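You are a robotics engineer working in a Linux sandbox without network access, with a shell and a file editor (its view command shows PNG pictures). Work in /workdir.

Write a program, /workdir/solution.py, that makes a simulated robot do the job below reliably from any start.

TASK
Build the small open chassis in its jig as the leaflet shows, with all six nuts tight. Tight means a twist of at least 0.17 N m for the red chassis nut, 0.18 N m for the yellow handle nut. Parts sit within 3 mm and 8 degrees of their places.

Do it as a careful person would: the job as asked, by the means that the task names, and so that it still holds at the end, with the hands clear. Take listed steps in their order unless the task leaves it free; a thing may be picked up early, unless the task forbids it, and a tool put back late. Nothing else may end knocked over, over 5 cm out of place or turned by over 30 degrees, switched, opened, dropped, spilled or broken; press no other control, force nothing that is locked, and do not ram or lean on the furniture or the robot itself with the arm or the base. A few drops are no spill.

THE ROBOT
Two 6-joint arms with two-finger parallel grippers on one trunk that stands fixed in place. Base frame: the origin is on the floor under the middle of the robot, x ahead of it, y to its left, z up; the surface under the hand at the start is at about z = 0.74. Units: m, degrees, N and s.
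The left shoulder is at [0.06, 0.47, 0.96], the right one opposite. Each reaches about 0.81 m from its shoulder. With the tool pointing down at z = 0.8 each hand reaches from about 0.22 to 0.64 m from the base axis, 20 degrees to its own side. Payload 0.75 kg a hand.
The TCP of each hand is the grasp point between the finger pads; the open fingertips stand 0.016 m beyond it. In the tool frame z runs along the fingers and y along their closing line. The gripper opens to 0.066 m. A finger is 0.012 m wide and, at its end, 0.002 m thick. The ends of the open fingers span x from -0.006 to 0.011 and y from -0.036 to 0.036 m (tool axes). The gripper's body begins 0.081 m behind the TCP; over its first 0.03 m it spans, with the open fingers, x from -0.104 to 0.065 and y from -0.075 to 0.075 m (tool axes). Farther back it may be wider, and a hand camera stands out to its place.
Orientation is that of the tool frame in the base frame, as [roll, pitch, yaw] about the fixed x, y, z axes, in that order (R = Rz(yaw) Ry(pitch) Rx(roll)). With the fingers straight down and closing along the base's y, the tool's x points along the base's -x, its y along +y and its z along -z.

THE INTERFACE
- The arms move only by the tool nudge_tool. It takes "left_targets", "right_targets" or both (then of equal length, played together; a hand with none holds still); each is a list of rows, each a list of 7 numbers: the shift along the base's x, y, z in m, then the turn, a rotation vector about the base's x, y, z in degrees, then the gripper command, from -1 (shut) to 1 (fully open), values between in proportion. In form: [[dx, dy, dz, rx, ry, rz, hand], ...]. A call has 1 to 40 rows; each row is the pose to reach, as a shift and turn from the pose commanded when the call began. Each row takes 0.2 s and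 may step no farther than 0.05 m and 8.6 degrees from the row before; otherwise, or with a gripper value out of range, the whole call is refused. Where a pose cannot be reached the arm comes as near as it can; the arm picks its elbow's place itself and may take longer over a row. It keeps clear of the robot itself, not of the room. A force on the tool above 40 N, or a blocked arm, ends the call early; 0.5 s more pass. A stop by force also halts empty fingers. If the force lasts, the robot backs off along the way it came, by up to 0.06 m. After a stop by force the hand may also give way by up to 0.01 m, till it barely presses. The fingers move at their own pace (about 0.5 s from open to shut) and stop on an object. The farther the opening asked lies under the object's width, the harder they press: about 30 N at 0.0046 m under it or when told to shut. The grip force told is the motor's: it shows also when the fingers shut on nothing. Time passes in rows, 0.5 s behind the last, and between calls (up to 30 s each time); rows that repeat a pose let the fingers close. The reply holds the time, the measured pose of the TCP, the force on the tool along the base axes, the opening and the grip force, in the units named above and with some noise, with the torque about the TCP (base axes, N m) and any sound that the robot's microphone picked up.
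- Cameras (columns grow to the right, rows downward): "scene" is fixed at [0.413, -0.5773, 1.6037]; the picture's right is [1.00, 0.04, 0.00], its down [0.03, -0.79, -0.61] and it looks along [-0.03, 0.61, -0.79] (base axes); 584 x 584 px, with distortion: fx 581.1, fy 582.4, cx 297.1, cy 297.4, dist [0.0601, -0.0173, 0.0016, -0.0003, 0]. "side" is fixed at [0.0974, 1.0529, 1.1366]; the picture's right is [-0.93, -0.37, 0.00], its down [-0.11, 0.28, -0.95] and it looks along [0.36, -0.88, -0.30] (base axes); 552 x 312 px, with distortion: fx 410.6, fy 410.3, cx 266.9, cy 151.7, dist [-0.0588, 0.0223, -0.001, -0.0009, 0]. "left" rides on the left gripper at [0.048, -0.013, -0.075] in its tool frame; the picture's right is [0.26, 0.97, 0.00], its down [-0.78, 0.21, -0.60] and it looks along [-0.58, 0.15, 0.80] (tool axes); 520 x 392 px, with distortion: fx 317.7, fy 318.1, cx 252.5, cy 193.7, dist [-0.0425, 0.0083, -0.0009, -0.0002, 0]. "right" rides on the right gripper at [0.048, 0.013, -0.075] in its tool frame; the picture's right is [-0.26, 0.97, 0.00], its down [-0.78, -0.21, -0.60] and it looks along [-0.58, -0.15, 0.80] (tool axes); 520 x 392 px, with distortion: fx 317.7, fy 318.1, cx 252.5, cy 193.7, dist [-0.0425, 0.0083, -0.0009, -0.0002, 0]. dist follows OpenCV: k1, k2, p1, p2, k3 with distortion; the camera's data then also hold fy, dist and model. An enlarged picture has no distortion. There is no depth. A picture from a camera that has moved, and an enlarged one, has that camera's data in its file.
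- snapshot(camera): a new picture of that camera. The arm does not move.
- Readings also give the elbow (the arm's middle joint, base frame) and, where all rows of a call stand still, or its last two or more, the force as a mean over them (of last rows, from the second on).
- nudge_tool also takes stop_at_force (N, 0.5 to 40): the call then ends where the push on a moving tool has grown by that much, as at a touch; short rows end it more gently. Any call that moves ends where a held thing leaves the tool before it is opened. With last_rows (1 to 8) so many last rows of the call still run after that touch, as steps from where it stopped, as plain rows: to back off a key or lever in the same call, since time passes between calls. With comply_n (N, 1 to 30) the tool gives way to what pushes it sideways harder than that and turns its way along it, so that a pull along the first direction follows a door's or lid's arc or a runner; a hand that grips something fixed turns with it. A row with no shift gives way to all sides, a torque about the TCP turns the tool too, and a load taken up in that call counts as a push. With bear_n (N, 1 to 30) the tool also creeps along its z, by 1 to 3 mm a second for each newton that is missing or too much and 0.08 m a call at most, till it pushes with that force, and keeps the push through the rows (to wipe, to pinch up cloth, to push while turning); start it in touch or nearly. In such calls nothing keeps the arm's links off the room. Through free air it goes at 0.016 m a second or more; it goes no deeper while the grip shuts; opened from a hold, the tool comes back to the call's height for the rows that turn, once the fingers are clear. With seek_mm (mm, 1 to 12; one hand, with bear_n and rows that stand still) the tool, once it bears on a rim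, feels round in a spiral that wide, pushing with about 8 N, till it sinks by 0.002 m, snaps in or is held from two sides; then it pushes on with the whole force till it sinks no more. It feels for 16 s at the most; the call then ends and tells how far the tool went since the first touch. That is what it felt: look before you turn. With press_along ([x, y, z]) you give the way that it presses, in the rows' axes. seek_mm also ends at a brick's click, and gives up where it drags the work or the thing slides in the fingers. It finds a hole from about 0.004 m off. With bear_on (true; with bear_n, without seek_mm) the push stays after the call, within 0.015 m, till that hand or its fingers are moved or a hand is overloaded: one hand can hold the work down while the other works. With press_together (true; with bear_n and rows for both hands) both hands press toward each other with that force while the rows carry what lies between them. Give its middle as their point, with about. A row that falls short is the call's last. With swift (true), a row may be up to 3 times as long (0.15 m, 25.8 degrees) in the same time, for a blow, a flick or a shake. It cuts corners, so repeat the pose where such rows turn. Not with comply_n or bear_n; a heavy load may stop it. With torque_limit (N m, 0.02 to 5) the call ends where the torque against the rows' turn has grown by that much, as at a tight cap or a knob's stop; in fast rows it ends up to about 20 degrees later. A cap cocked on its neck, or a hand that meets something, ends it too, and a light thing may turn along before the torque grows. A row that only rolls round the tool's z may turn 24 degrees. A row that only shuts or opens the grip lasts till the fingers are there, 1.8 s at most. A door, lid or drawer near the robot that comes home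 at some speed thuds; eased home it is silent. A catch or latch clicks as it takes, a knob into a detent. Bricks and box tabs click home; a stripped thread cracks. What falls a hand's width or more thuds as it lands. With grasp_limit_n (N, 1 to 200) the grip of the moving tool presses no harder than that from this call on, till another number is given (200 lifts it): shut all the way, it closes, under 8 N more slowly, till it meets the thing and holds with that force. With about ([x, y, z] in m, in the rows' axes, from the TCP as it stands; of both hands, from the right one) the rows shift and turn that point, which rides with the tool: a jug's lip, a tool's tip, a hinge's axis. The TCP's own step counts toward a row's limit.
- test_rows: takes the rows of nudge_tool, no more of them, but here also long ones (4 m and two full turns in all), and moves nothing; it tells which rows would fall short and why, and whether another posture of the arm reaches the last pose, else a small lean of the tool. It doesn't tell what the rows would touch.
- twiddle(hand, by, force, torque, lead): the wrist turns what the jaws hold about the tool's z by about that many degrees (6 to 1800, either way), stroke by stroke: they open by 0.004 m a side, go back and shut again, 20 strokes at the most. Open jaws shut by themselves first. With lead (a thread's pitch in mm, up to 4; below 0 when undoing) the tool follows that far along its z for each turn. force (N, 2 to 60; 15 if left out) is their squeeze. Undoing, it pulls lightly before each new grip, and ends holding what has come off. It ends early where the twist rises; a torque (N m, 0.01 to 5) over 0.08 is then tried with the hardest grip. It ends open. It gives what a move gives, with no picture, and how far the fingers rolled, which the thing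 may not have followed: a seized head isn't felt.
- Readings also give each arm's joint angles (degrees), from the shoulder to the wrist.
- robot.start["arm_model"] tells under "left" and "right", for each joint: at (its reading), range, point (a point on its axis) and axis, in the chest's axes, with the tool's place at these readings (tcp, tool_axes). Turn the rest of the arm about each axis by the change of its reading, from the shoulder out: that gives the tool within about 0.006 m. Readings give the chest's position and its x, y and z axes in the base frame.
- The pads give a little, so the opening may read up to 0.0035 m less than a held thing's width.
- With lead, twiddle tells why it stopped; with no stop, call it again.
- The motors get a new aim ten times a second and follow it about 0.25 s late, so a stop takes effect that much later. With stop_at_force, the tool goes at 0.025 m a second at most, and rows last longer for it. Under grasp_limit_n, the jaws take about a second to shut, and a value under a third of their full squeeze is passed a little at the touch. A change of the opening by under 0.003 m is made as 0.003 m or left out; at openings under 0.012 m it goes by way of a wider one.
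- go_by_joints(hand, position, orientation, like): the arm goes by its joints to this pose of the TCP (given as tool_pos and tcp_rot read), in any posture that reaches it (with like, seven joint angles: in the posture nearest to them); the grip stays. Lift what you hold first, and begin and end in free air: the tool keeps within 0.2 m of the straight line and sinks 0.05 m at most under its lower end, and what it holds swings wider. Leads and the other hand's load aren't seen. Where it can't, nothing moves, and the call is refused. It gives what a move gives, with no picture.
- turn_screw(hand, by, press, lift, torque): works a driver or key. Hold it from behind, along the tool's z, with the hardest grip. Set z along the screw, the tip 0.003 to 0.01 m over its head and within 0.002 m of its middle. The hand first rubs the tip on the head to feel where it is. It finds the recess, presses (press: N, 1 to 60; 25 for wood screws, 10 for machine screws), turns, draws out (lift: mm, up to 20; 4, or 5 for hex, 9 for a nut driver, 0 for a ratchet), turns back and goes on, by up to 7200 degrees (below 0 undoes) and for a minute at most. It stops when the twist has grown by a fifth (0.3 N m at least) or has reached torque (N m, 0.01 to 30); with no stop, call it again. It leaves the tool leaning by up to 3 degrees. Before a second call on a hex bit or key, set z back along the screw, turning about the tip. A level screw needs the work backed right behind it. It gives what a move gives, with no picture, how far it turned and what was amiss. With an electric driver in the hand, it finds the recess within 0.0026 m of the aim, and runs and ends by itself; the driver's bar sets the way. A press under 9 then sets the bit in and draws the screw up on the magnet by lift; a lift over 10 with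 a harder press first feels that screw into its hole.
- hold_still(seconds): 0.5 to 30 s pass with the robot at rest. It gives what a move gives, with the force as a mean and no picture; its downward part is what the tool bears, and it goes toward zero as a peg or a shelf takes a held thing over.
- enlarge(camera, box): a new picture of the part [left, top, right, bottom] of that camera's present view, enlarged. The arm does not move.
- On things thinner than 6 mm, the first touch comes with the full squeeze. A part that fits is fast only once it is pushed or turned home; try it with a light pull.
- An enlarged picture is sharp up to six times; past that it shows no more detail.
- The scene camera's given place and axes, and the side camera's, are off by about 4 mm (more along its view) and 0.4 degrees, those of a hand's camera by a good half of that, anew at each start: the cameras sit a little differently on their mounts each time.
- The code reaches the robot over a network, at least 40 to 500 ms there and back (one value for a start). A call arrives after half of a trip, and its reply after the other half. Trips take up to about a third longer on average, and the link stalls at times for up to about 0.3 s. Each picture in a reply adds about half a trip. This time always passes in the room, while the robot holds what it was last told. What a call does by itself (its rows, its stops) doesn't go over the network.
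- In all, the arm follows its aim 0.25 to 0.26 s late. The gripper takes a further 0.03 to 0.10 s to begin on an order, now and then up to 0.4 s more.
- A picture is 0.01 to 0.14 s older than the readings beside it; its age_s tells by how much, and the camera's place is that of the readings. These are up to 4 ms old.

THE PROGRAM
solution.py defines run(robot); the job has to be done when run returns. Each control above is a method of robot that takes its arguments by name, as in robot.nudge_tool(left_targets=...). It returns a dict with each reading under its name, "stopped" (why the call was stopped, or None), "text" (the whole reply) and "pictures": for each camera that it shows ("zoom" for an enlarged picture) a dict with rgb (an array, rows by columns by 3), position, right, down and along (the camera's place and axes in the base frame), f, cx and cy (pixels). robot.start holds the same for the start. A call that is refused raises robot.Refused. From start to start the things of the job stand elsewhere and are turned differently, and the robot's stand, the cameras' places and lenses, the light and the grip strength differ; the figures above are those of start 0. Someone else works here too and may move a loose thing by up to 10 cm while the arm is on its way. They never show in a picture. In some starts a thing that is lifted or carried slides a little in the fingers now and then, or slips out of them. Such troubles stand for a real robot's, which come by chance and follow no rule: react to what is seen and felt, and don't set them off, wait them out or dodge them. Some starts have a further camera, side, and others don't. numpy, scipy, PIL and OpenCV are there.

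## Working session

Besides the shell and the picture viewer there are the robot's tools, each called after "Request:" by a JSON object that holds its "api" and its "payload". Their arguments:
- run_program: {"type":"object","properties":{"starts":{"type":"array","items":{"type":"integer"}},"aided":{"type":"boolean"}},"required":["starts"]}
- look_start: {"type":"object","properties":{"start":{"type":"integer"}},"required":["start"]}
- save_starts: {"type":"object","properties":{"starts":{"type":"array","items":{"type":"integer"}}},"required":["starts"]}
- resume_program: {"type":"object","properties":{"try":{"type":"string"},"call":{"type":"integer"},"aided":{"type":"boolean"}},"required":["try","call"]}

Start 0 reads:
time_s: 0.0
left_tool_pos: [0.3626, 0.3211, 0.9901]
left_tcp_rot: [179.7, -0.7, 179.9]
left_force: [-0.3, 0.6, 0.1]
left_wrist_torque: [-0.02, 0.01, 0.02]
left_finger_gap: 0.0661
left_finger_force: 0.0
left_joint angles: [26.1, -2.0, 0.0, 105.9, 0.1, 76.9, 26.0]
left_elbow: [0.104, 0.448, 1.262]
right_tool_pos: [0.2871, -0.0121, 1.0084]
right_tcp_rot: [-179.2, -0.5, -179.7]
right_force: [0.7, -0.2, 0.8]
right_wrist_torque: [0.03, -0.04, 0.0]
right_finger_gap: 0.0661
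right_finger_force: 0.1
right_joint angles: [63.6, 33.7, 0.0, 50.2, 0.1, 97.0, 63.2]
right_elbow: [0.156, -0.2769, 1.1759]
chest position: [-0.0001, 0.0002, 0.9601]
chest axes: [[1.0, 0.0, 0.0], [0.0, 1.0, 0.0], [0.0, 0.0, 1.0]]
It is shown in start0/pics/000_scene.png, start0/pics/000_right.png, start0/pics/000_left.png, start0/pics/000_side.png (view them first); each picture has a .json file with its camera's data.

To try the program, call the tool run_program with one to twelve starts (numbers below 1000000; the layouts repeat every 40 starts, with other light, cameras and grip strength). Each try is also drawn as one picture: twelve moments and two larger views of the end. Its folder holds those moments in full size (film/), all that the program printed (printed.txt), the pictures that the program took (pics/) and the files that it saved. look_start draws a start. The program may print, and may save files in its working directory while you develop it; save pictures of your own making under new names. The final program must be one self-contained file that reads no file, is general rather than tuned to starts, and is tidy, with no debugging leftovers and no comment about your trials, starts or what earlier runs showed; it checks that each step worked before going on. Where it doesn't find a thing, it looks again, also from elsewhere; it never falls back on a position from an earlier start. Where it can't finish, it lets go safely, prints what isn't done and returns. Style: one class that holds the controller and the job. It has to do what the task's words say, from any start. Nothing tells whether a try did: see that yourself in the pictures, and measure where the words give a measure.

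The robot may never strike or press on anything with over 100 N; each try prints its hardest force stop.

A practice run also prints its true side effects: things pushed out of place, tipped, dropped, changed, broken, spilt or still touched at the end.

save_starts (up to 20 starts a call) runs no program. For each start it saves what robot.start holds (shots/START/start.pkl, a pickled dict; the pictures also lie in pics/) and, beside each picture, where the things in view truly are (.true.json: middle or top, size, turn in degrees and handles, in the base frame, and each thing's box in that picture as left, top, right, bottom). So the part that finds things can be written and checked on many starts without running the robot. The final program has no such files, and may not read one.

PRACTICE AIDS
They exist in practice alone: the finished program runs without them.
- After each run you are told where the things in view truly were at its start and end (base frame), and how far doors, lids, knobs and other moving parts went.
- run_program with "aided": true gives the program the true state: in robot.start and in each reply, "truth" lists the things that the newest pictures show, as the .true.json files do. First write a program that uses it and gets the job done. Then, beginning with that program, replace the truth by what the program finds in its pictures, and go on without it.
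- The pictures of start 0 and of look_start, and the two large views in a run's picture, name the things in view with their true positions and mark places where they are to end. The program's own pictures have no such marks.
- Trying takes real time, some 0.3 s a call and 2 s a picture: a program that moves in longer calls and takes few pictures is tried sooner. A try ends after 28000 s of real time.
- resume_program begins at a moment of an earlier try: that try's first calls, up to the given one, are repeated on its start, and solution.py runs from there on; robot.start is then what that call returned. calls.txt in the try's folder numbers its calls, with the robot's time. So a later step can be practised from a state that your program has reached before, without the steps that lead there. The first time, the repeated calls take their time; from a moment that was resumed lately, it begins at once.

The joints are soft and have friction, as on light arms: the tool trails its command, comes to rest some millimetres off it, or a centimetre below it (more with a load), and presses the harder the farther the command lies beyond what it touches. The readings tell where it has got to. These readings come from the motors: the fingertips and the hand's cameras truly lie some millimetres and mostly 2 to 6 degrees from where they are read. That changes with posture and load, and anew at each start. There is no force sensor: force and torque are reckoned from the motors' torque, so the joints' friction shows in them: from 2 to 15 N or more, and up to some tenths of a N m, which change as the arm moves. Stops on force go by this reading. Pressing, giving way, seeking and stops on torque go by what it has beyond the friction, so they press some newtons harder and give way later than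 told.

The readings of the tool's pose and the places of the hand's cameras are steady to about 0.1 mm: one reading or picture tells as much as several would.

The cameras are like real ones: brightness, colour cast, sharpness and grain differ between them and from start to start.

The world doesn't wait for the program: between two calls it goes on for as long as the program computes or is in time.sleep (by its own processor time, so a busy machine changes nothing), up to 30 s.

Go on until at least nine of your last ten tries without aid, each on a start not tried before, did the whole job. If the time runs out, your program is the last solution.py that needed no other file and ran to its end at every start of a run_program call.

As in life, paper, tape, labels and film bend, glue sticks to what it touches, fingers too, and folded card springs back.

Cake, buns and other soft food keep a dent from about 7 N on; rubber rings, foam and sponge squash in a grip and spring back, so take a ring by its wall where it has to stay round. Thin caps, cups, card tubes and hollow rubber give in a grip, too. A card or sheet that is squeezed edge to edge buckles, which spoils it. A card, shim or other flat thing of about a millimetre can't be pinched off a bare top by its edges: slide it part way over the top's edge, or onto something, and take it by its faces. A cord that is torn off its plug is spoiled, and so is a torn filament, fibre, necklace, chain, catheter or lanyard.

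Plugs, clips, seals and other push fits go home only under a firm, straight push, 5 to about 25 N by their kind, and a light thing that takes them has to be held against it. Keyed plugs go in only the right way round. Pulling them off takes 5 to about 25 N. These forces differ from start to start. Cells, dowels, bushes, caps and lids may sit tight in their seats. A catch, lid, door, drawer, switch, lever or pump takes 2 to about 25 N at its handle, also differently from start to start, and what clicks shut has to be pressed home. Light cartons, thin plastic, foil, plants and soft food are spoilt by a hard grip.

```bash
cd /workdir; ls -laR . | head -60; cat start0/pics/*.json; nproc; python3 -V
```

```text
.:
total 16
drwxr-xr-x  4 agent agent 4096 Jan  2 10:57 .
drwxr-xr-x 22 root  root  4096 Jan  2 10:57 ..
drwxr-xr-x  2 agent agent 4096 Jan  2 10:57 pics
drwxr-xr-x  3 agent agent 4096 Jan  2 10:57 start0

./pics:
total 8
drwxr-xr-x 2 agent agent 4096 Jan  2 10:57 .
drwxr-xr-x 4 agent agent 4096 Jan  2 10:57 ..

./start0:
total 12
drwxr-xr-x 3 agent agent 4096 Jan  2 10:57 .
drwxr-xr-x 4 agent agent 4096 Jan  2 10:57 ..
drwxr-xr-x 2 agent agent 4096 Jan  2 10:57 pics

./start0/pics:
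total 1340
drwxr-xr-x 2 agent agent   4096 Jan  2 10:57 .
drwxr-xr-x 3 agent agent   4096 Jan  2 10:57 ..
-rw-r--r-- 1 agent agent    277 Jan  1  1970 000_left.json
-rw-r--r-- 1 agent agent 282525 Jan  1  1970 000_left.png
-rw-r--r-- 1 agent agent    279 Jan  1  1970 000_right.json
-rw-r--r-- 1 agent agent 296114 Jan  1  1970 000_right.png
-rw-r--r-- 1 agent agent    275 Jan  1  1970 000_scene.json
-rw-r--r-- 1 agent agent 519901 Jan  1  1970 000_scene.png
-rw-r--r-- 1 agent agent    278 Jan  1  1970 000_side.json
-rw-r--r-- 1 agent agent 242385 Jan  1  1970 000_side.png
{"position": [0.3157, 0.3096, 1.0657], "right": [-0.2543, 0.9671, 0.0082], "down": [0.7843, 0.2012, 0.5869], "along": [0.566, 0.1557, -0.8096], "f": 317.7, "cx": 252.5, "cy": 193.7, "fy": 318.1, "dist": [-0.0425, 0.0083, -0.0009, -0.0002, 0], "model": "radial", "age_s": 0.038}{"position": [0.2395, 0.0004, 1.0838], "right": [0.2506, 0.9679, -0.0163], "down": [0.7827, -0.1927, 0.5919], "along": [0.5698, -0.161, -0.8059], "f": 317.7, "cx": 252.5, "cy": 193.7, "fy": 318.1, "dist": [-0.0425, 0.0083, -0.0009, -0.0002, 0], "model": "radial", "age_s": 0.032}{"position": [0.413, -0.5773, 1.6037], "right": [0.9991, 0.0432, 0.0], "down": [0.0341, -0.7893, -0.613], "along": [-0.0265, 0.6125, -0.7901], "f": 581.1, "cx": 297.1, "cy": 297.4, "fy": 582.4, "dist": [0.0601, -0.0173, 0.0016, -0.0003, 0], "model": "radial", "age_s": 0.049}{"position": [0.0974, 1.0529, 1.1366], "right": [-0.9275, -0.3739, 0.0], "down": [-0.1128, 0.2798, -0.9534], "along": [0.3565, -0.8842, -0.3017], "f": 410.6, "cx": 266.9, "cy": 151.7, "fy": 410.3, "dist": [-0.0588, 0.0223, -0.001, -0.0009, 0], "model": "radial", "age_s": 0.035}2
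Python 3.13.15
```

View /workdir/start0/pics/000_scene.png

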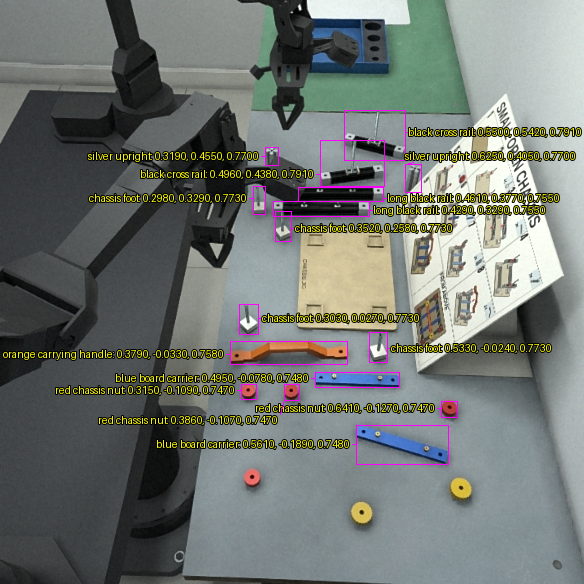

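View /workdir/start0/pics/000_right.png

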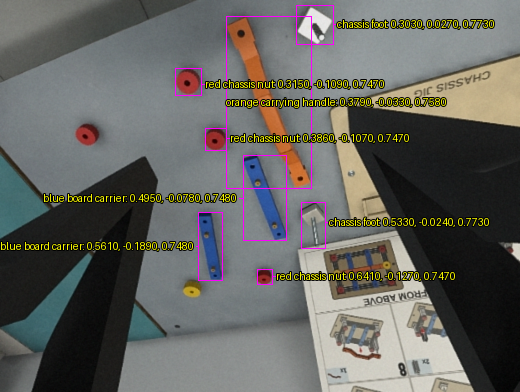

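View /workdir/start0/pics/000_left.png

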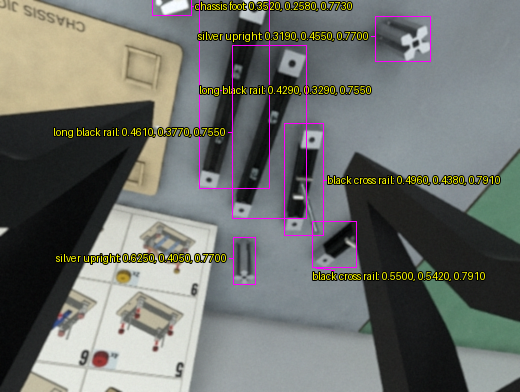

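View /workdir/start0/pics/000_side.png

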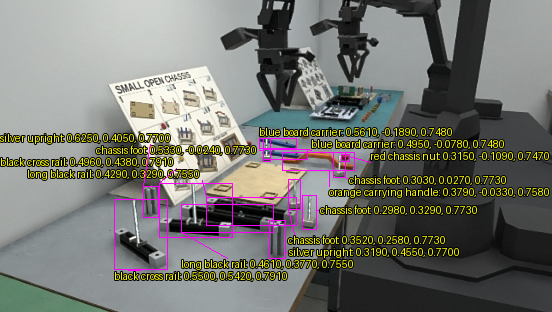

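Request:
{"api": "save_starts", "payload": {"starts": [0,1,2,3,4,5,6,7,8,9,10,11,12,13,14,15,16,17,18,19]}}

```text
shots/0: start.pkl, pics/000_scene.true.json, pics/000_right.true.json, pics/000_left.true.json, pics/000_side.true.json
shots/1: start.pkl, pics/000_scene.true.json, pics/000_right.true.json, pics/000_left.true.json, pics/000_side.true.json
shots/2: start.pkl, pics/000_scene.true.json, pics/000_right.true.json, pics/000_left.true.json, pics/000_side.true.json
shots/3: start.pkl, pics/000_scene.true.json, pics/000_right.true.json, pics/000_left.true.json, pics/000_side.true.json
shots/4: start.pkl, pics/000_scene.true.json, pics/000_right.true.json, pics/000_left.true.json, pics/000_side.true.json
shots/5: start.pkl, pics/000_scene.true.json, pics/000_right.true.json, pics/000_left.true.json, pics/000_side.true.json
shots/6: start.pkl, pics/000_scene.true.json, pics/000_right.true.json, pics/000_left.true.json, pics/000_side.true.json
shots/7: start.pkl, pics/000_scene.true.json, pics/000_right.true.json, pics/000_left.true.json, pics/000_side.true.json
shots/8: start.pkl, pics/000_scene.true.json, pics/000_right.true.json, pics/000_left.true.json, pics/000_side.true.json
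shots/9: start.pkl, pics/000_scene.true.json, pics/000_right.true.json, pics/000_left.true.json, pics/000_side.true.json
shots/10: start.pkl, pics/000_scene.true.json, pics/000_right.true.json, pics/000_left.true.json, pics/000_side.true.json
shots/11: start.pkl, pics/000_scene.true.json, pics/000_right.true.json, pics/000_left.true.json, pics/000_side.true.json
shots/12: start.pkl, pics/000_scene.true.json, pics/000_right.true.json, pics/000_left.true.json, pics/000_side.true.json
shots/13: start.pkl, pics/000_scene.true.json, pics/000_right.true.json, pics/000_left.true.json, pics/000_side.true.json
shots/14: start.pkl, pics/000_scene.true.json, pics/000_right.true.json, pics/000_left.true.json, pics/000_side.true.json
shots/15: start.pkl, pics/000_scene.true.json, pics/000_right.true.json, pics/000_left.true.json, pics/000_side.true.json
shots/16: start.pkl, pics/000_scene.true.json, pics/000_right.true.json, pics/000_left.true.json, pics/000_side.true.json
shots/17: start.pkl, pics/000_scene.true.json, pics/000_right.true.json, pics/000_left.true.json, pics/000_side.true.json
shots/18: start.pkl, pics/000_scene.true.json, pics/000_right.true.json, pics/000_left.true.json, pics/000_side.true.json
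shots/19: start.pkl, pics/000_scene.true.json, pics/000_right.true.json, pics/000_left.true.json, pics/000_side.true.json
```

```bash
cd /workdir; ls -R shots | head -40; cat shots/0/pics/*scene*.true.json; python3 -c "
import pickle,pprint
d=pickle.load(open('shots/0/start.pkl','rb'))
for k,v in d.items():
    if k!='pictures': print(k,':',v)
for k,v in d['pictures'].items(): print(k,{a:(b if a!='rgb' else b.shape) for a,b in v.items()})
"; pip list 2>/dev/null; free -g
```

```text
shots:
0
1
10
11
12
13
14
15
16
17
18
19
2
3
4
5
6
7
8
9

shots/0:
pics
start.pkl

shots/0/pics:
000_left.json
000_left.png
000_left.true.json
000_right.json
000_right.png
000_right.true.json
000_scene.json
000_scene.png
000_scene.true.json
000_side.json
000_side.png
000_side.true.json

{"time_s": 0.0, "things": [{"name": "chassis foot", "centre": [0.298, 0.329, 0.773], "size": [0.024, 0.024, 0.067], "yaw": -86.0, "tilt": 0, "foot_top_z": [0.74, 0.807], "box": [253, 186, 265, 214]}, {"name": "chassis foot", "centre": [0.303, 0.027, 0.773], "size": [0.024, 0.024, 0.067], "yaw": 134.0, "tilt": 0, "foot_top_z": [0.74, 0.807], "box": [239, 304, 258, 334]}, {"name": "chassis foot", "centre": [0.352, 0.258, 0.773], "size": [0.024, 0.024, 0.067], "yaw": -58.0, "tilt": 0, "foot_top_z": [0.74, 0.807], "box": [275, 211, 291, 241]}, {"name": "chassis foot", "centre": [0.533, -0.024, 0.773], "size": [0.024, 0.024, 0.067], "yaw": -162.0, "tilt": 0, "foot_top_z": [0.74, 0.807], "box": [369, 332, 387, 362]}, {"name": "long black rail", "centre": [0.429, 0.329, 0.755], "size": [0.2, 0.02, 0.03], "yaw": 1.0, "tilt": 0, "foot_top_z": [0.74, 0.769], "box": [273, 201, 369, 216]}, {"name": "black cross rail", "centre": [0.496, 0.438, 0.791], "size": [0.14, 0.02, 0.103], "yaw": 13.0, "tilt": 0, "foot_top_z": [0.74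, 0.843], "box": [320, 140, 384, 186]}, {"name": "silver upright", "centre": [0.319, 0.455, 0.77], "size": [0.02, 0.02, 0.06], "yaw": -45.0, "tilt": 0, "foot_top_z": [0.74, 0.8], "box": [265, 147, 278, 165]}, {"name": "blue board carrier", "centre": [0.495, -0.078, 0.748], "size": [0.14, 0.018, 0.016], "yaw": 0.0, "tilt": 0, "foot_top_z": [0.74, 0.756], "box": [315, 372, 399, 387]}, {"name": "long black rail", "centre": [0.461, 0.377, 0.755], "size": [0.2, 0.02, 0.03], "yaw": 2.0, "tilt": 0, "foot_top_z": [0.74, 0.769], "box": [298, 187, 383, 201]}, {"name": "black cross rail", "centre": [0.55, 0.542, 0.791], "size": [0.14, 0.02, 0.103], "yaw": -21.0, "tilt": 0, "foot_top_z": [0.74, 0.843], "box": [344, 110, 405, 160]}, {"name": "silver upright", "centre": [0.625, 0.405, 0.77], "size": [0.02, 0.02, 0.06], "yaw": 64.0, "tilt": 0, "foot_top_z": [0.74, 0.8], "box": [405, 164, 421, 192]}, {"name": "blue board carrier", "centre": [0.561, -0.189, 0.748], "size": [0.14, 0.018, 0.016], "yaw": -16.0, "tilt": 0, "foot_top_z": [0.74, 0.756], "box": [356, 425, 448, 464]}, {"name": "orange carrying handle", "centre": [0.379, -0.033, 0.758], "size": [0.202, 0.02, 0.036], "yaw": 5.0, "tilt": 0, "foot_top_z": [0.74, 0.776], "box": [230, 341, 347, 364]}, {"name": "red chassis nut", "centre": [0.315, -0.109, 0.747], "size": [0.024, 0.024, 0.015], "yaw": -87.0, "tilt": 0, "foot_top_z": [0.74, 0.755], "box": [241, 384, 256, 399]}, {"name": "red chassis nut", "centre": [0.641, -0.127, 0.747], "size": [0.024, 0.024, 0.015], "yaw": 156.0, "tilt": 0, "foot_top_z": [0.74, 0.755], "box": [441, 401, 457, 417]}, {"name": "red chassis nut", "centre": [0.386, -0.107, 0.747], "size": [0.024, 0.024, 0.015], "yaw": 89.0, "tilt": 0, "foot_top_z": [0.74, 0.755], "box": [284, 384, 299, 400]}]}stopped : None
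text : time_s: 0.0
left_tool_pos: [0.3626, 0.3211, 0.9901]
left_tcp_rot: [179.7, -0.7, 179.9]
left_force: [-0.3, 0.6, 0.1]
left_wrist_torque: [-0.02, 0.01, 0.02]
left_finger_gap: 0.0661
left_finger_force: 0.0
left_joint angles: [26.1, -2.0, 0.0, 105.9, 0.1, 76.9, 26.0]
left_elbow: [0.104, 0.448, 1.262]
right_tool_pos: [0.2871, -0.0121, 1.0084]
right_tcp_rot: [-179.2, -0.5, -179.7]
right_force: [0.7, -0.2, 0.8]
right_wrist_torque: [0.03, -0.04, 0.0]
right_finger_gap: 0.0661
right_finger_force: 0.1
right_joint angles: [63.6, 33.7, 0.0, 50.2, 0.1, 97.0, 63.2]
right_elbow: [0.156, -0.2769, 1.1759]
chest position: [-0.0001, 0.0002, 0.9601]
chest axes: [[1.0, 0.0, 0.0], [0.0, 1.0, 0.0], [0.0, 0.0, 1.0]]
time_s : 0.0
left_tool_pos : [0.3626, 0.3211, 0.9901]
left_tcp_rot : [179.7, -0.7, 179.9]
left_force : [-0.3, 0.6, 0.1]
left_wrist_torque : [-0.02, 0.01, 0.02]
left_finger_gap : 0.0661
left_finger_force : 0.0
left_joint angles : [26.1, -2.0, 0.0, 105.9, 0.1, 76.9, 26.0]
left_elbow : [0.104, 0.448, 1.262]
right_tool_pos : [0.2871, -0.0121, 1.0084]
right_tcp_rot : [-179.2, -0.5, -179.7]
right_force : [0.7, -0.2, 0.8]
right_wrist_torque : [0.03, -0.04, 0.0]
right_finger_gap : 0.0661
right_finger_force : 0.1
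right_joint angles : [63.6, 33.7, 0.0, 50.2, 0.1, 97.0, 63.2]
right_elbow : [0.156, -0.2769, 1.1759]
chest position : [-0.0001, 0.0002, 0.9601]
chest axes : [[1.0, 0.0, 0.0], [0.0, 1.0, 0.0], [0.0, 0.0, 1.0]]
arm_model : {'left': {'at': [26.13, -2.02, 0.0, 105.93, 0.1, 76.93, 25.97], 'range': [[-175.0, 175.0], [-104.0, 70.0], [0.0, 0.0], [2.0, 178.0], [-175.0, 175.0], [-105.0, 126.0], [-175.0, 175.0]], 'point': [[0.06, 0.47, -0.0481], [0.06, 0.47, 0.0], [0.06, 0.47, 0.0], [0.1039, 0.4485, 0.3019], [0.2782, 0.363, 0.2539], [0.3654, 0.3202, 0.2298], [0.3639, 0.3207, 0.1251]], 'axis': [[0.0, 0.0, -1.0], [0.4404, 0.8978, 0.0], [0.0, 0.0, 0.0], [0.4404, 0.8978, 0.0], [-0.8715, 0.4275, 0.2403], [0.44, 0.898, -0.0016], [0.0138, -0.0049, 0.9999]], 'slides': [False, False, False, False, False, False, False], 'tcp': [0.3627, 0.3212, 0.0301], 'tool_axes': [[-0.9999, 0.0016, 0.013], [0.0017, 1.0, 0.0049], [-0.013, 0.0049, -0.9999]]}, 'right': {'at': [63.58, 33.72, 0.0, 50.23, 0.14, 97.01, 63.22], 'range': [[-175.0, 175.0], [-104.0, 70.0], [0.0, 0.0], [2.0, 178.0], [-175.0, 175.0], [-105.0, 126.0], [-175.0, 175.0]], 'point': [[0.06, -0.47, -0.048], [0.06, -0.47, 0.0], [0.06, -0.47, 0.0], [0.1562, -0.2765, 0.2165], [0.2447, -0.0984, 0.2375], [0.2889, -0.0093, 0.2481], [0.2879, -0.0108, 0.1434]], 'axis': [[0.0, 0.0, 1.0], [-0.8955, 0.445, 0.0], [0.0, 0.0, 0.0], [-0.8955, 0.445, 0.0], [0.4425, 0.8905, 0.1054], [-0.8956, 0.4448, 0.0025], [-0.0097, -0.014, -0.9999]], 'slides': [False, False, False, False, False, False, False], 'tcp': [0.2871, -0.0121, 0.0484], 'tool_axes': [[-0.9999, -0.0057, 0.009], [-0.0058, 0.9999, -0.0139], [-0.0089, -0.014, -0.9999]]}}
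scene {'position': array([ 0.413 , -0.5773,  1.6037]), 'right': array([0.9991, 0.0432, 0.    ]), 'down': array([ 0.0341, -0.7893, -0.613 ]), 'along': array([-0.0265,  0.6125, -0.7901]), 'f': 581.1, 'cx': 297.1, 'cy': 297.4, 'fy': 582.4, 'dist': array([ 0.0601, -0.0173,  0.0016, -0.0003,  0.    ]), 'model': 'radial', 'age_s': 0.049, 'rgb': (584, 584, 3)}
right {'position': array([2.3950e-01, 4.0000e-04, 1.0838e+00]), 'right': array([ 0.2506,  0.9679, -0.0163]), 'down': array([ 0.7827, -0.1927,  0.5919]), 'along': array([ 0.5698, -0.161 , -0.8059]), 'f': 317.7, 'cx': 252.5, 'cy': 193.7, 'fy': 318.1, 'dist': array([-0.0425,  0.0083, -0.0009, -0.0002,  0.    ]), 'model': 'radial', 'age_s': 0.032, 'rgb': (392, 520, 3)}
left {'position': array([0.3157, 0.3096, 1.0657]), 'right': array([-0.2543,  0.9671,  0.0082]), 'down': array([0.7843, 0.2012, 0.5869]), 'along': array([ 0.566 ,  0.1557, -0.8096]), 'f': 317.7, 'cx': 252.5, 'cy': 193.7, 'fy': 318.1, 'dist': array([-0.0425,  0.0083, -0.0009, -0.0002,  0.    ]), 'model': 'radial', 'age_s': 0.038, 'rgb': (392, 520, 3)}
side {'position': array([0.0974, 1.0529, 1.1366]), 'right': array([-0.9275, -0.3739,  0.    ]), 'down': array([-0.1128,  0.2798, -0.9534]), 'along': array([ 0.3565, -0.8842, -0.3017]), 'f': 410.6, 'cx': 266.9, 'cy': 151.7, 'fy': 410.3, 'dist': array([-0.0588,  0.0223, -0.001 , -0.0009,  0.    ]), 'model': 'radial', 'age_s': 0.035, 'rgb': (312, 552, 3)}
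               total        used        free      shared  buff/cache   available
Mem:               3           0           3           0           0           3
Swap:              0           0           0
```

```bash
cd /workdir; cat > solution.py <<'E'
def run(robot):
    for box in ([400,90,584,380],[440,90,570,220],[410,170,540,300],[410,250,540,380],[470,150,570,300],[230,100,430,300],[220,290,420,490]):
        r=robot.enlarge(camera="scene", box=box)
        print(r['pictures']['zoom']['rgb'].shape, {k:v for k,v in r['pictures']['zoom'].items() if k!='rgb'})
    for box in ([100,50,260,210],[105,65,185,145],[165,65,245,145],[120,120,200,200],[170,115,250,195]):
        r=robot.enlarge(camera="side", box=box)
    r=robot.enlarge(camera="left", box=[0,200,220,392])
    r=robot.enlarge(camera="right", box=[290,230,480,392])
    print(r['text'])
E
python3 -c "
import importlib
for m in 'numpy scipy cv2 PIL matplotlib mujoco torch sklearn numba skimage'.split():
    try: print(m, importlib.import_module(m).__version__)
    except Exception as e: print(m,'no')
"; which gcc g++ cc
python3 -c "
from PIL import Image
ims=[Image.open(f'shots/{i}/pics/000_scene.png') for i in range(12)]
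print([i.size for i in ims])
W=Image.new('RGB',(584*3,584*2))
for k in range(6): W.paste(ims[k+1],(584*(k%3),584*(k//3)))
W.save('pics/m1.png')
"
```

```text
numpy 2.3.5
scipy 1.16.1
cv2 4.12.0
PIL 12.3.0
matplotlib no
mujoco 3.10.0
torch no
sklearn no
numba no
skimage no
[(584, 584), (584, 584), (584, 584), (584, 584), (584, 584), (584, 584), (584, 584), (584, 584), (584, 584), (584, 584), (584, 584), (584, 584)]which: no gcc in (/usr/local/sbin:/usr/local/bin:/usr/sbin:/usr/bin:/sbin:/bin)
which: no g++ in (/usr/local/sbin:/usr/local/bin:/usr/sbin:/usr/bin:/sbin:/bin)
which: no cc in (/usr/local/sbin:/usr/local/bin:/usr/sbin:/usr/bin:/sbin:/bin)
```

Request:
{"api": "run_program", "payload": {"starts": [0]}}

```text
start 0: the program ran to its end; ended at 7 s after 14 calls; force stops 0; side effects: none; picture: runs/002_start0/film.png
truly, at the start (base frame, m): chassis foot middle [0.298, 0.329, 0.773], turned -86.0 degrees; chassis foot middle [0.303, 0.027, 0.773], turned 134.0 degrees; chassis foot middle [0.352, 0.258, 0.773], turned -58.0 degrees; chassis foot middle [0.533, -0.024, 0.773], turned -162.0 degrees; long black rail middle [0.429, 0.329, 0.755], turned 1.0 degrees; black cross rail middle [0.496, 0.438, 0.791], turned 13.0 degrees; silver upright middle [0.319, 0.455, 0.77], turned -45.0 degrees; blue board carrier middle [0.495, -0.078, 0.748], turned 0.0 degrees; long black rail middle [0.461, 0.377, 0.755], turned 2.0 degrees; black cross rail middle [0.55, 0.542, 0.791], turned -21.0 degrees; silver upright middle [0.625, 0.405, 0.77], turned 64.0 degrees; blue board carrier middle [0.561, -0.189, 0.748], turned -16.0 degrees; orange carrying handle middle [0.379, -0.033, 0.758], turned 5.0 degrees; red chassis nut middle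 [0.315, -0.109, 0.747], turned -87.0 degrees; red chassis nut middle [0.641, -0.127, 0.747], turned 156.0 degrees; red chassis nut middle [0.386, -0.107, 0.747], turned 89.0 degrees
truly, at the end (base frame, m): chassis foot middle [0.298, 0.329, 0.773], turned -86.0 degrees; chassis foot middle [0.303, 0.027, 0.773], turned 134.0 degrees; chassis foot middle [0.352, 0.258, 0.773], turned -58.0 degrees; chassis foot middle [0.533, -0.024, 0.773], turned -162.0 degrees; long black rail middle [0.429, 0.329, 0.755], turned 1.0 degrees; black cross rail middle [0.496, 0.438, 0.791], turned 13.0 degrees; silver upright middle [0.319, 0.455, 0.77], turned -45.0 degrees; blue board carrier middle [0.495, -0.078, 0.748], turned 0.0 degrees; long black rail middle [0.461, 0.377, 0.755], turned 2.0 degrees; black cross rail middle [0.55, 0.542, 0.791], turned -21.0 degrees; silver upright middle [0.625, 0.405, 0.77], turned 64.0 degrees; blue board carrier middle [0.561, -0.189, 0.748], turned -16.0 degrees; orange carrying handle middle [0.379, -0.033, 0.758], turned 5.0 degrees; red chassis nut middle [0.315, -0.109, 0.747], turned -87.0 degrees; red chassis nut middle [0.641, -0.127, 0.747], turned 156.0 degrees; red chassis nut middle [0.386, -0.107, 0.747], turned 89.0 degrees
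(584, 584, 3) {'position': array([ 0.413 , -0.5773,  1.6037]), 'right': array([0.9991, 0.0432, 0.    ]), 'down': array([ 0.0341, -0.7893, -0.613 ]), 'along': array([-0.0265,  0.6125, -0.7901]), 'f': 1180.0, 'cx': -15.9, 'cy': 417.1, 'age_s': 0.033}
(584, 584, 3) {'position': array([ 0.413 , -0.5773,  1.6037]), 'right': array([0.9991, 0.0432, 0.    ]), 'down': array([ 0.0341, -0.7893, -0.613 ]), 'along': array([-0.0265,  0.6125, -0.7901]), 'f': 2636.7, 'cx': -641.0, 'cy': 931.2, 'age_s': 0.047}
(584, 584, 3) {'position': array([ 0.413 , -0.5773,  1.6037]), 'right': array([0.9991, 0.0432, 0.    ]), 'down': array([ 0.0341, -0.7893, -0.613 ]), 'along': array([-0.0265,  0.6125, -0.7901]), 'f': 2626.7, 'cx': -506.1, 'cy': 572.5, 'age_s': 0.038}
(584, 584, 3) {'position': array([ 0.413 , -0.5773,  1.6037]), 'right': array([0.9991, 0.0432, 0.    ]), 'down': array([ 0.0341, -0.7893, -0.613 ]), 'along': array([-0.0265,  0.6125, -0.7901]), 'f': 2625.1, 'cx': -505.6, 'cy': 213.3, 'age_s': 0.032}
(584, 584, 3) {'position': array([ 0.413 , -0.5773,  1.6037]), 'right': array([0.9991, 0.0432, 0.    ]), 'down': array([ 0.0341, -0.7893, -0.613 ]), 'along': array([-0.0265,  0.6125, -0.7901]), 'f': 2283.9, 'cx': -575.5, 'cy': 574.0, 'age_s': 0.033}
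(584, 584, 3) {'position': array([ 0.413 , -0.5773,  1.6037]), 'right': array([0.9991, 0.0432, 0.    ]), 'down': array([ 0.0341, -0.7893, -0.613 ]), 'along': array([-0.0265,  0.6125, -0.7901]), 'f': 1700.6, 'cx': 196.0, 'cy': 574.8, 'age_s': 0.041}
(584, 584, 3) {'position': array([ 0.413 , -0.5773,  1.6037]), 'right': array([0.9991, 0.0432, 0.    ]), 'down': array([ 0.0341, -0.7893, -0.613 ]), 'along': array([-0.0265,  0.6125, -0.7901]), 'f': 1699.9, 'cx': 225.2, 'cy': 23.7, 'age_s': 0.022}
2.32 times; it has an f, cx and cy of its own
```

View /workdir/pics/m1.png

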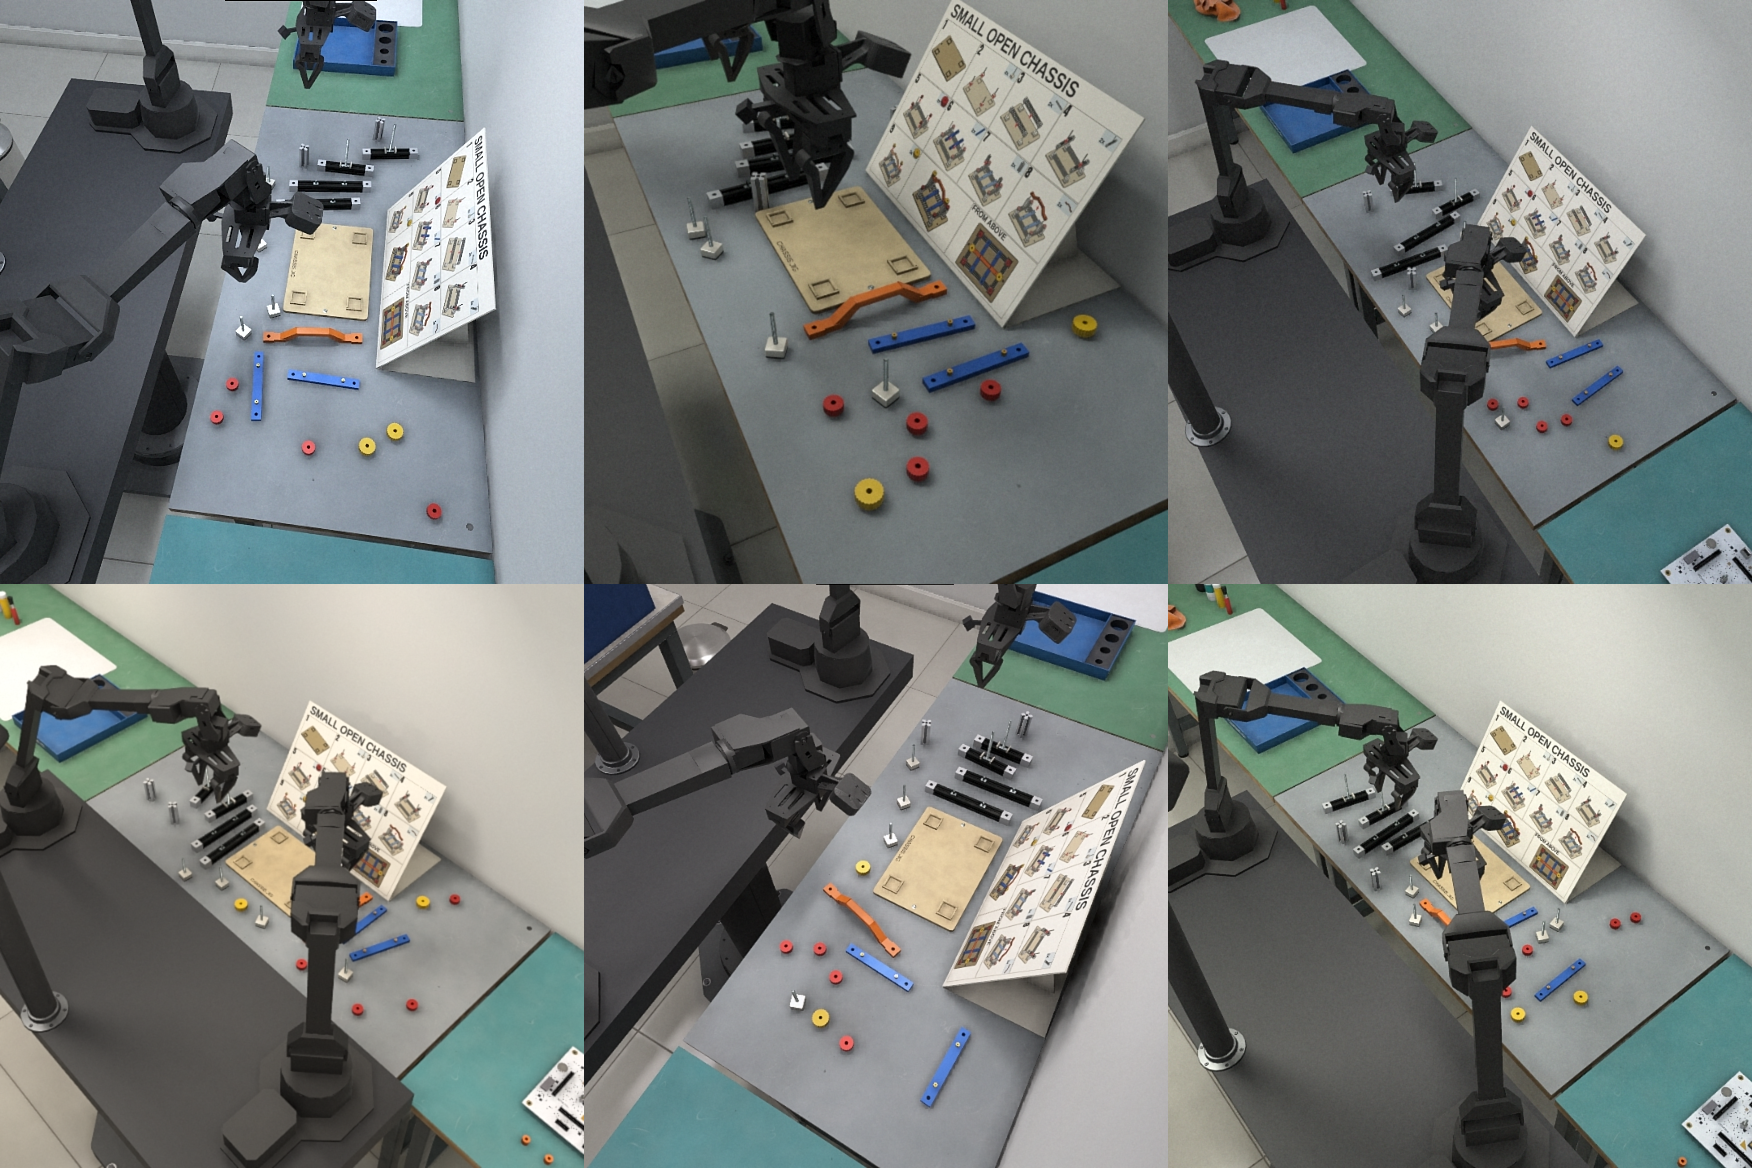

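```bash
cd /workdir; ls -R runs/002_start0; cat runs/002_start0/calls.txt; python3 -c "
from PIL import Image
import glob
fs=sorted(glob.glob('runs/002_start0/pics/*zoom.png'))
print(fs)
W=Image.new('RGB',(584*3,584*2))
for k,i in enumerate([1,2,3,4,5,6]): W.paste(Image.open(fs[i]),(584*(k%3),584*(k//3)))
W.save('pics/m1.png')
"
```

```text
runs/002_start0:
calls.txt
film
film.png
pics
printed.txt
solution.py

runs/002_start0/film:
00_0s.png
01_0s.png
02_0s.png
03_5s.png
04_5s.png
05_5s.png
06_5s.png
07_5s.png
08_5s.png
09_7s.png
10_7s.png
11_7s.png

runs/002_start0/pics:
000_left.json
000_left.png
000_right.json
000_right.png
000_scene.json
000_scene.png
000_side.json
000_side.png
001_zoom.json
001_zoom.png
002_zoom.json
002_zoom.png
003_zoom.json
003_zoom.png
004_zoom.json
004_zoom.png
005_zoom.json
005_zoom.png
006_zoom.json
006_zoom.png
007_zoom.json
007_zoom.png
008_zoom.json
008_zoom.png
009_zoom.json
009_zoom.png
010_zoom.json
010_zoom.png
011_zoom.json
011_zoom.png
012_zoom.json
012_zoom.png
014_zoom.json
014_zoom.png
015_zoom.json
015_zoom.png
1 0.2 s enlarge
2 0.7 s enlarge
3 1.2 s enlarge
4 1.7 s enlarge
5 2.2 s enlarge
6 2.6 s enlarge
7 3.1 s enlarge
8 3.6 s enlarge
9 4.0 s enlarge
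10 4.4 s enlarge
11 4.9 s enlarge
12 5.3 s enlarge
13 5.8 s enlarge
14 6.3 s enlarge
['runs/002_start0/pics/001_zoom.png', 'runs/002_start0/pics/002_zoom.png', 'runs/002_start0/pics/003_zoom.png', 'runs/002_start0/pics/004_zoom.png', 'runs/002_start0/pics/005_zoom.png', 'runs/002_start0/pics/006_zoom.png', 'runs/002_start0/pics/007_zoom.png', 'runs/002_start0/pics/008_zoom.png', 'runs/002_start0/pics/009_zoom.png', 'runs/002_start0/pics/010_zoom.png', 'runs/002_start0/pics/011_zoom.png', 'runs/002_start0/pics/012_zoom.png', 'runs/002_start0/pics/014_zoom.png', 'runs/002_start0/pics/015_zoom.png']
```

View /workdir/pics/m1.png

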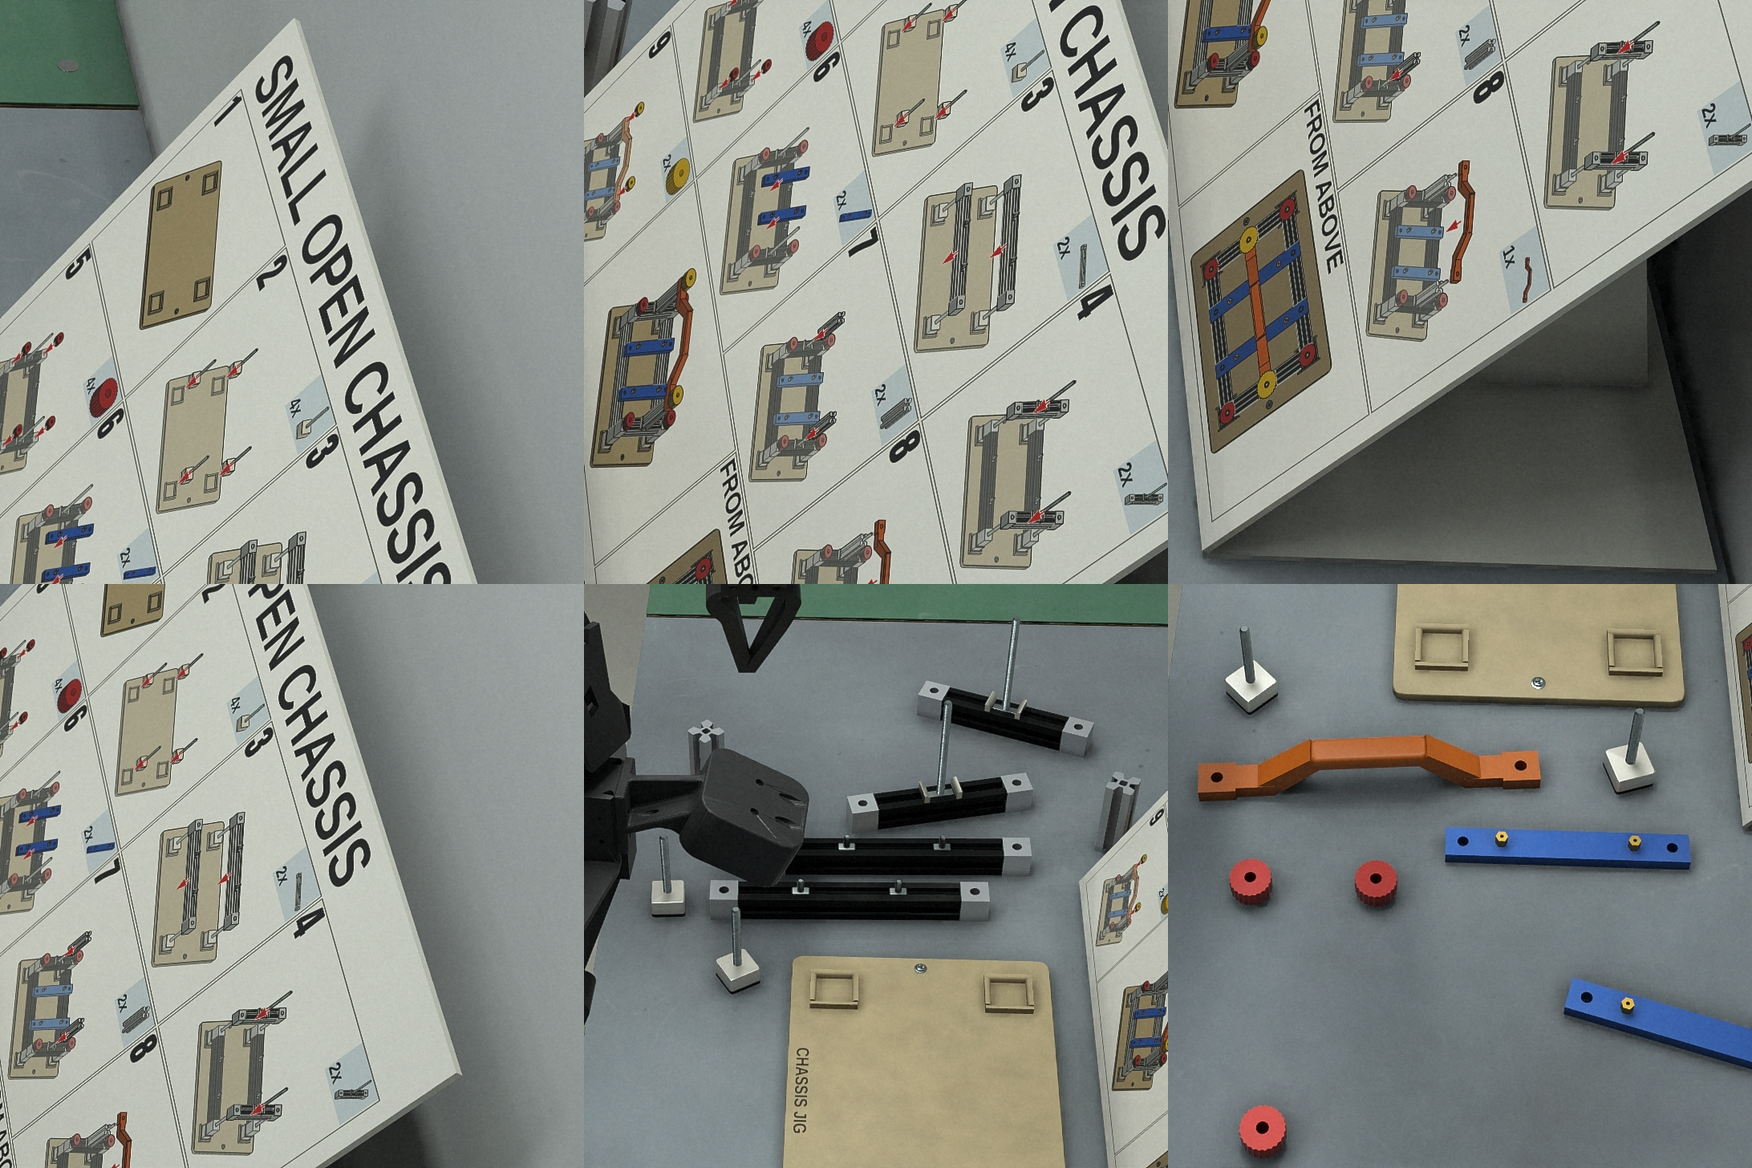

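```bash
cd /workdir; cat > solution.py <<'E'
def run(robot):
    for (x,y) in ((320,20),(400,50),(460,90),(290,80),(370,110),(430,160),(300,150),(350,210),(170,190),(270,220),(220,270),(80,190),(120,120)):
        r=robot.enlarge(camera="scene", box=[x,y,x+100,y+100])
E
python3 - <<'E'
import json,glob,pickle
import numpy as np
for s in range(20):
    d=pickle.load(open(f'shots/{s}/start.pkl','rb'))
    p=d['pictures']['scene']
    print(s, p['position'], p['along'], p['f'], list(d['pictures']), d['left_tool_pos'], d['right_tool_pos'], d['chest position'], d['pictures']['left']['f'],d['pictures']['left']['rgb'].shape)
names={}
for f in glob.glob('shots/*/pics/*.true.json'):
    for t in json.load(open(f))['things']:
        names.setdefault((t['name'],tuple(t['size'])),set()).add((f.split('/')[1],tuple(t['centre']),t['yaw'],tuple(t['foot_top_z'])))
for k,v in names.items():
    c=np.array([a[1] for a in v]); print(k,len(v),c.min(0),c.max(0))
E
```

```text
0 [ 0.413  -0.5773  1.6037] [-0.0265  0.6125 -0.7901] 581.1 ['scene', 'right', 'left', 'side'] [0.3626, 0.3211, 0.9901] [0.2871, -0.0121, 1.0084] [-0.0001, 0.0002, 0.9601] 317.7 (392, 520, 3)
1 [ 0.4927 -0.5602  1.7138] [-0.0655  0.54   -0.8391] 536.8 ['scene', 'right', 'left', 'side'] [0.4016, 0.4032, 1.0528] [0.3482, -0.0503, 1.0273] [0.0, 0.0001, 0.9601] 317.7 (392, 520, 3)
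2 [ 0.1704 -0.7891  1.3906] [ 0.3191  0.6724 -0.6679] 714.4 ['scene', 'right', 'left', 'side'] [0.3857, 0.1578, 0.979] [0.3812, -0.1672, 0.9799] [-0.0, -0.0, 0.9602] 317.7 (392, 520, 3)
3 [-0.1934 -0.9209  2.2268] [ 0.3337  0.5216 -0.7852] 780.3 ['scene', 'right', 'left', 'side'] [0.3477, 0.2305, 1.0192] [0.3316, -0.1184, 0.9888] [-0.0, -0.0, 0.9601] 317.7 (392, 520, 3)
4 [-0.4077 -0.9025  2.1459] [ 0.4496  0.4678 -0.7609] 780.3 ['scene', 'right', 'left', 'side'] [0.282, 0.0591, 1.0598] [0.3535, -0.2217, 1.0152] [0.0001, -0.0001, 0.96] 317.7 (392, 520, 3)
5 [ 0.6678 -0.4189  1.6833] [-0.2526  0.4397 -0.8619] 530.7 ['scene', 'right', 'left', 'side'] [0.4321, 0.3997, 1.0293] [0.2879, -0.0017, 0.9484] [-0.0, 0.0001, 0.9601] 317.7 (392, 520, 3)
6 [-0.2998 -0.8446  2.1836] [ 0.4047  0.5009 -0.765 ] 780.3 ['scene', 'right', 'left', 'side'] [0.3553, 0.219, 0.9873] [0.2762, -0.0832, 1.044] [-0.0, 0.0, 0.96] 317.7 (392, 520, 3)
7 [ 0.6669 -0.798   1.4653] [-0.2226  0.6803 -0.6983] 551.6 ['scene', 'right', 'left', 'side'] [0.3366, 0.1026, 0.9793] [0.3636, -0.2043, 1.0043] [-0.0001, -0.0, 0.9599] 317.7 (392, 520, 3)
8 [ 0.4141 -0.9867  1.8173] [-0.0107  0.6756 -0.7372] 729.3 ['scene', 'right', 'left', 'side'] [0.3579, 0.2146, 1.0658] [0.2784, -0.0707, 1.0354] [-0.0001, -0.0, 0.9599] 317.7 (392, 520, 3)
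9 [ 0.529  -1.1231  1.5618] [-0.0639  0.8258 -0.5603] 780.3 ['scene', 'right', 'left', 'side'] [0.3218, 0.1461, 1.0013] [0.3318, -0.1179, 0.9891] [0.0, 0.0001, 0.9599] 317.7 (392, 520, 3)
10 [ 0.6186 -0.4836  1.6559] [-0.2044  0.5032 -0.8396] 505.4 ['scene', 'right', 'left', 'side'] [0.4032, 0.319, 1.014] [0.2871, 0.0028, 0.9486] [-0.0001, -0.0002, 0.9598] 317.7 (392, 520, 3)
11 [-0.2736 -0.9421  2.235 ] [ 0.3622  0.5287 -0.7676] 780.3 ['scene', 'right', 'left', 'side'] [0.3544, 0.2216, 1.0157] [0.3965, -0.1239, 0.9719] [-0.0, -0.0001, 0.9599] 317.7 (392, 520, 3)
12 [ 0.1051 -0.6721  1.4605] [ 0.3602  0.6699 -0.6492] 617.4 ['scene', 'right', 'left', 'side'] [0.4367, 0.3047, 0.979] [0.2782, -0.0754, 1.066] [-0.0002, -0.0, 0.9601] 317.7 (392, 520, 3)
13 [ 0.2905 -0.7372  1.5707] [ 0.1153  0.6511 -0.7502] 578.1 ['scene', 'right', 'left', 'side'] [0.371, 0.1907, 1.0297] [0.2693, -0.1026, 1.0712] [-0.0001, -0.0, 0.96] 317.7 (392, 520, 3)
14 [-0.4194  0.9003  2.2233] [ 0.4631 -0.4231 -0.7788] 780.3 ['scene', 'right', 'left', 'side'] [0.3879, 0.2249, 1.008] [0.3484, -0.0421, 0.9691] [0.0001, -0.0002, 0.9601] 317.7 (392, 520, 3)
15 [0.6686 0.5196 1.6888] [-0.218  -0.4415 -0.8704] 579.0 ['scene', 'right', 'left', 'side'] [0.2591, 0.1279, 1.076] [0.344, -0.0737, 1.0152] [-0.0001, 0.0001, 0.96] 317.7 (392, 520, 3)
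16 [-0.2608 -0.8783  2.1858] [ 0.3294  0.5337 -0.7789] 780.3 ['scene', 'right', 'left', 'side'] [0.391, 0.3159, 1.0516] [0.3468, -0.0569, 0.9881] [-0.0001, 0.0001, 0.9601] 317.7 (392, 520, 3)
17 [ 0.1487 -0.5891  1.5167] [ 0.324   0.6462 -0.691 ] 591.2 ['scene', 'right', 'left', 'side'] [0.3881, 0.2634, 0.9749] [0.2874, -0.0252, 1.0778] [-0.0, 0.0001, 0.9599] 317.7 (392, 520, 3)
18 [ 0.3    -0.5616  1.7451] [ 0.0216  0.5119 -0.8588] 504.5 ['scene', 'right', 'left', 'side'] [0.4403, 0.2765, 0.9748] [0.2741, -0.0871, 1.0793] [0.0, 0.0001, 0.96] 317.7 (392, 520, 3)
19 [ 0.0736 -0.7026  1.96  ] [ 0.2672  0.4975 -0.8253] 706.1 ['scene', 'right', 'left', 'side'] [0.4079, 0.329, 1.0761] [0.2862, -0.0322, 1.0375] [-0.0, 0.0, 0.96] 317.7 (392, 520, 3)
('chassis foot', (0.024, 0.024, 0.067)) 80 [ 0.243 -0.354  0.773] [0.623 0.438 0.773]
('long black rail', (0.2, 0.02, 0.03)) 40 [0.313 0.107 0.755] [0.553 0.502 0.755]
('black cross rail', (0.14, 0.02, 0.103)) 40 [0.33  0.24  0.791] [0.651 0.542 0.791]
('silver upright', (0.02, 0.02, 0.06)) 40 [ 0.23  -0.084  0.77 ] [0.711 0.591 0.77 ]
('blue board carrier', (0.14, 0.018, 0.016)) 40 [ 0.366 -0.451  0.748] [ 0.732 -0.072  0.748]
('orange carrying handle', (0.202, 0.02, 0.036)) 20 [ 0.333 -0.222  0.758] [0.509 0.003 0.758]
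('red chassis nut', (0.024, 0.024, 0.015)) 60 [ 0.245 -0.45   0.747] [ 0.659 -0.107  0.747]
```

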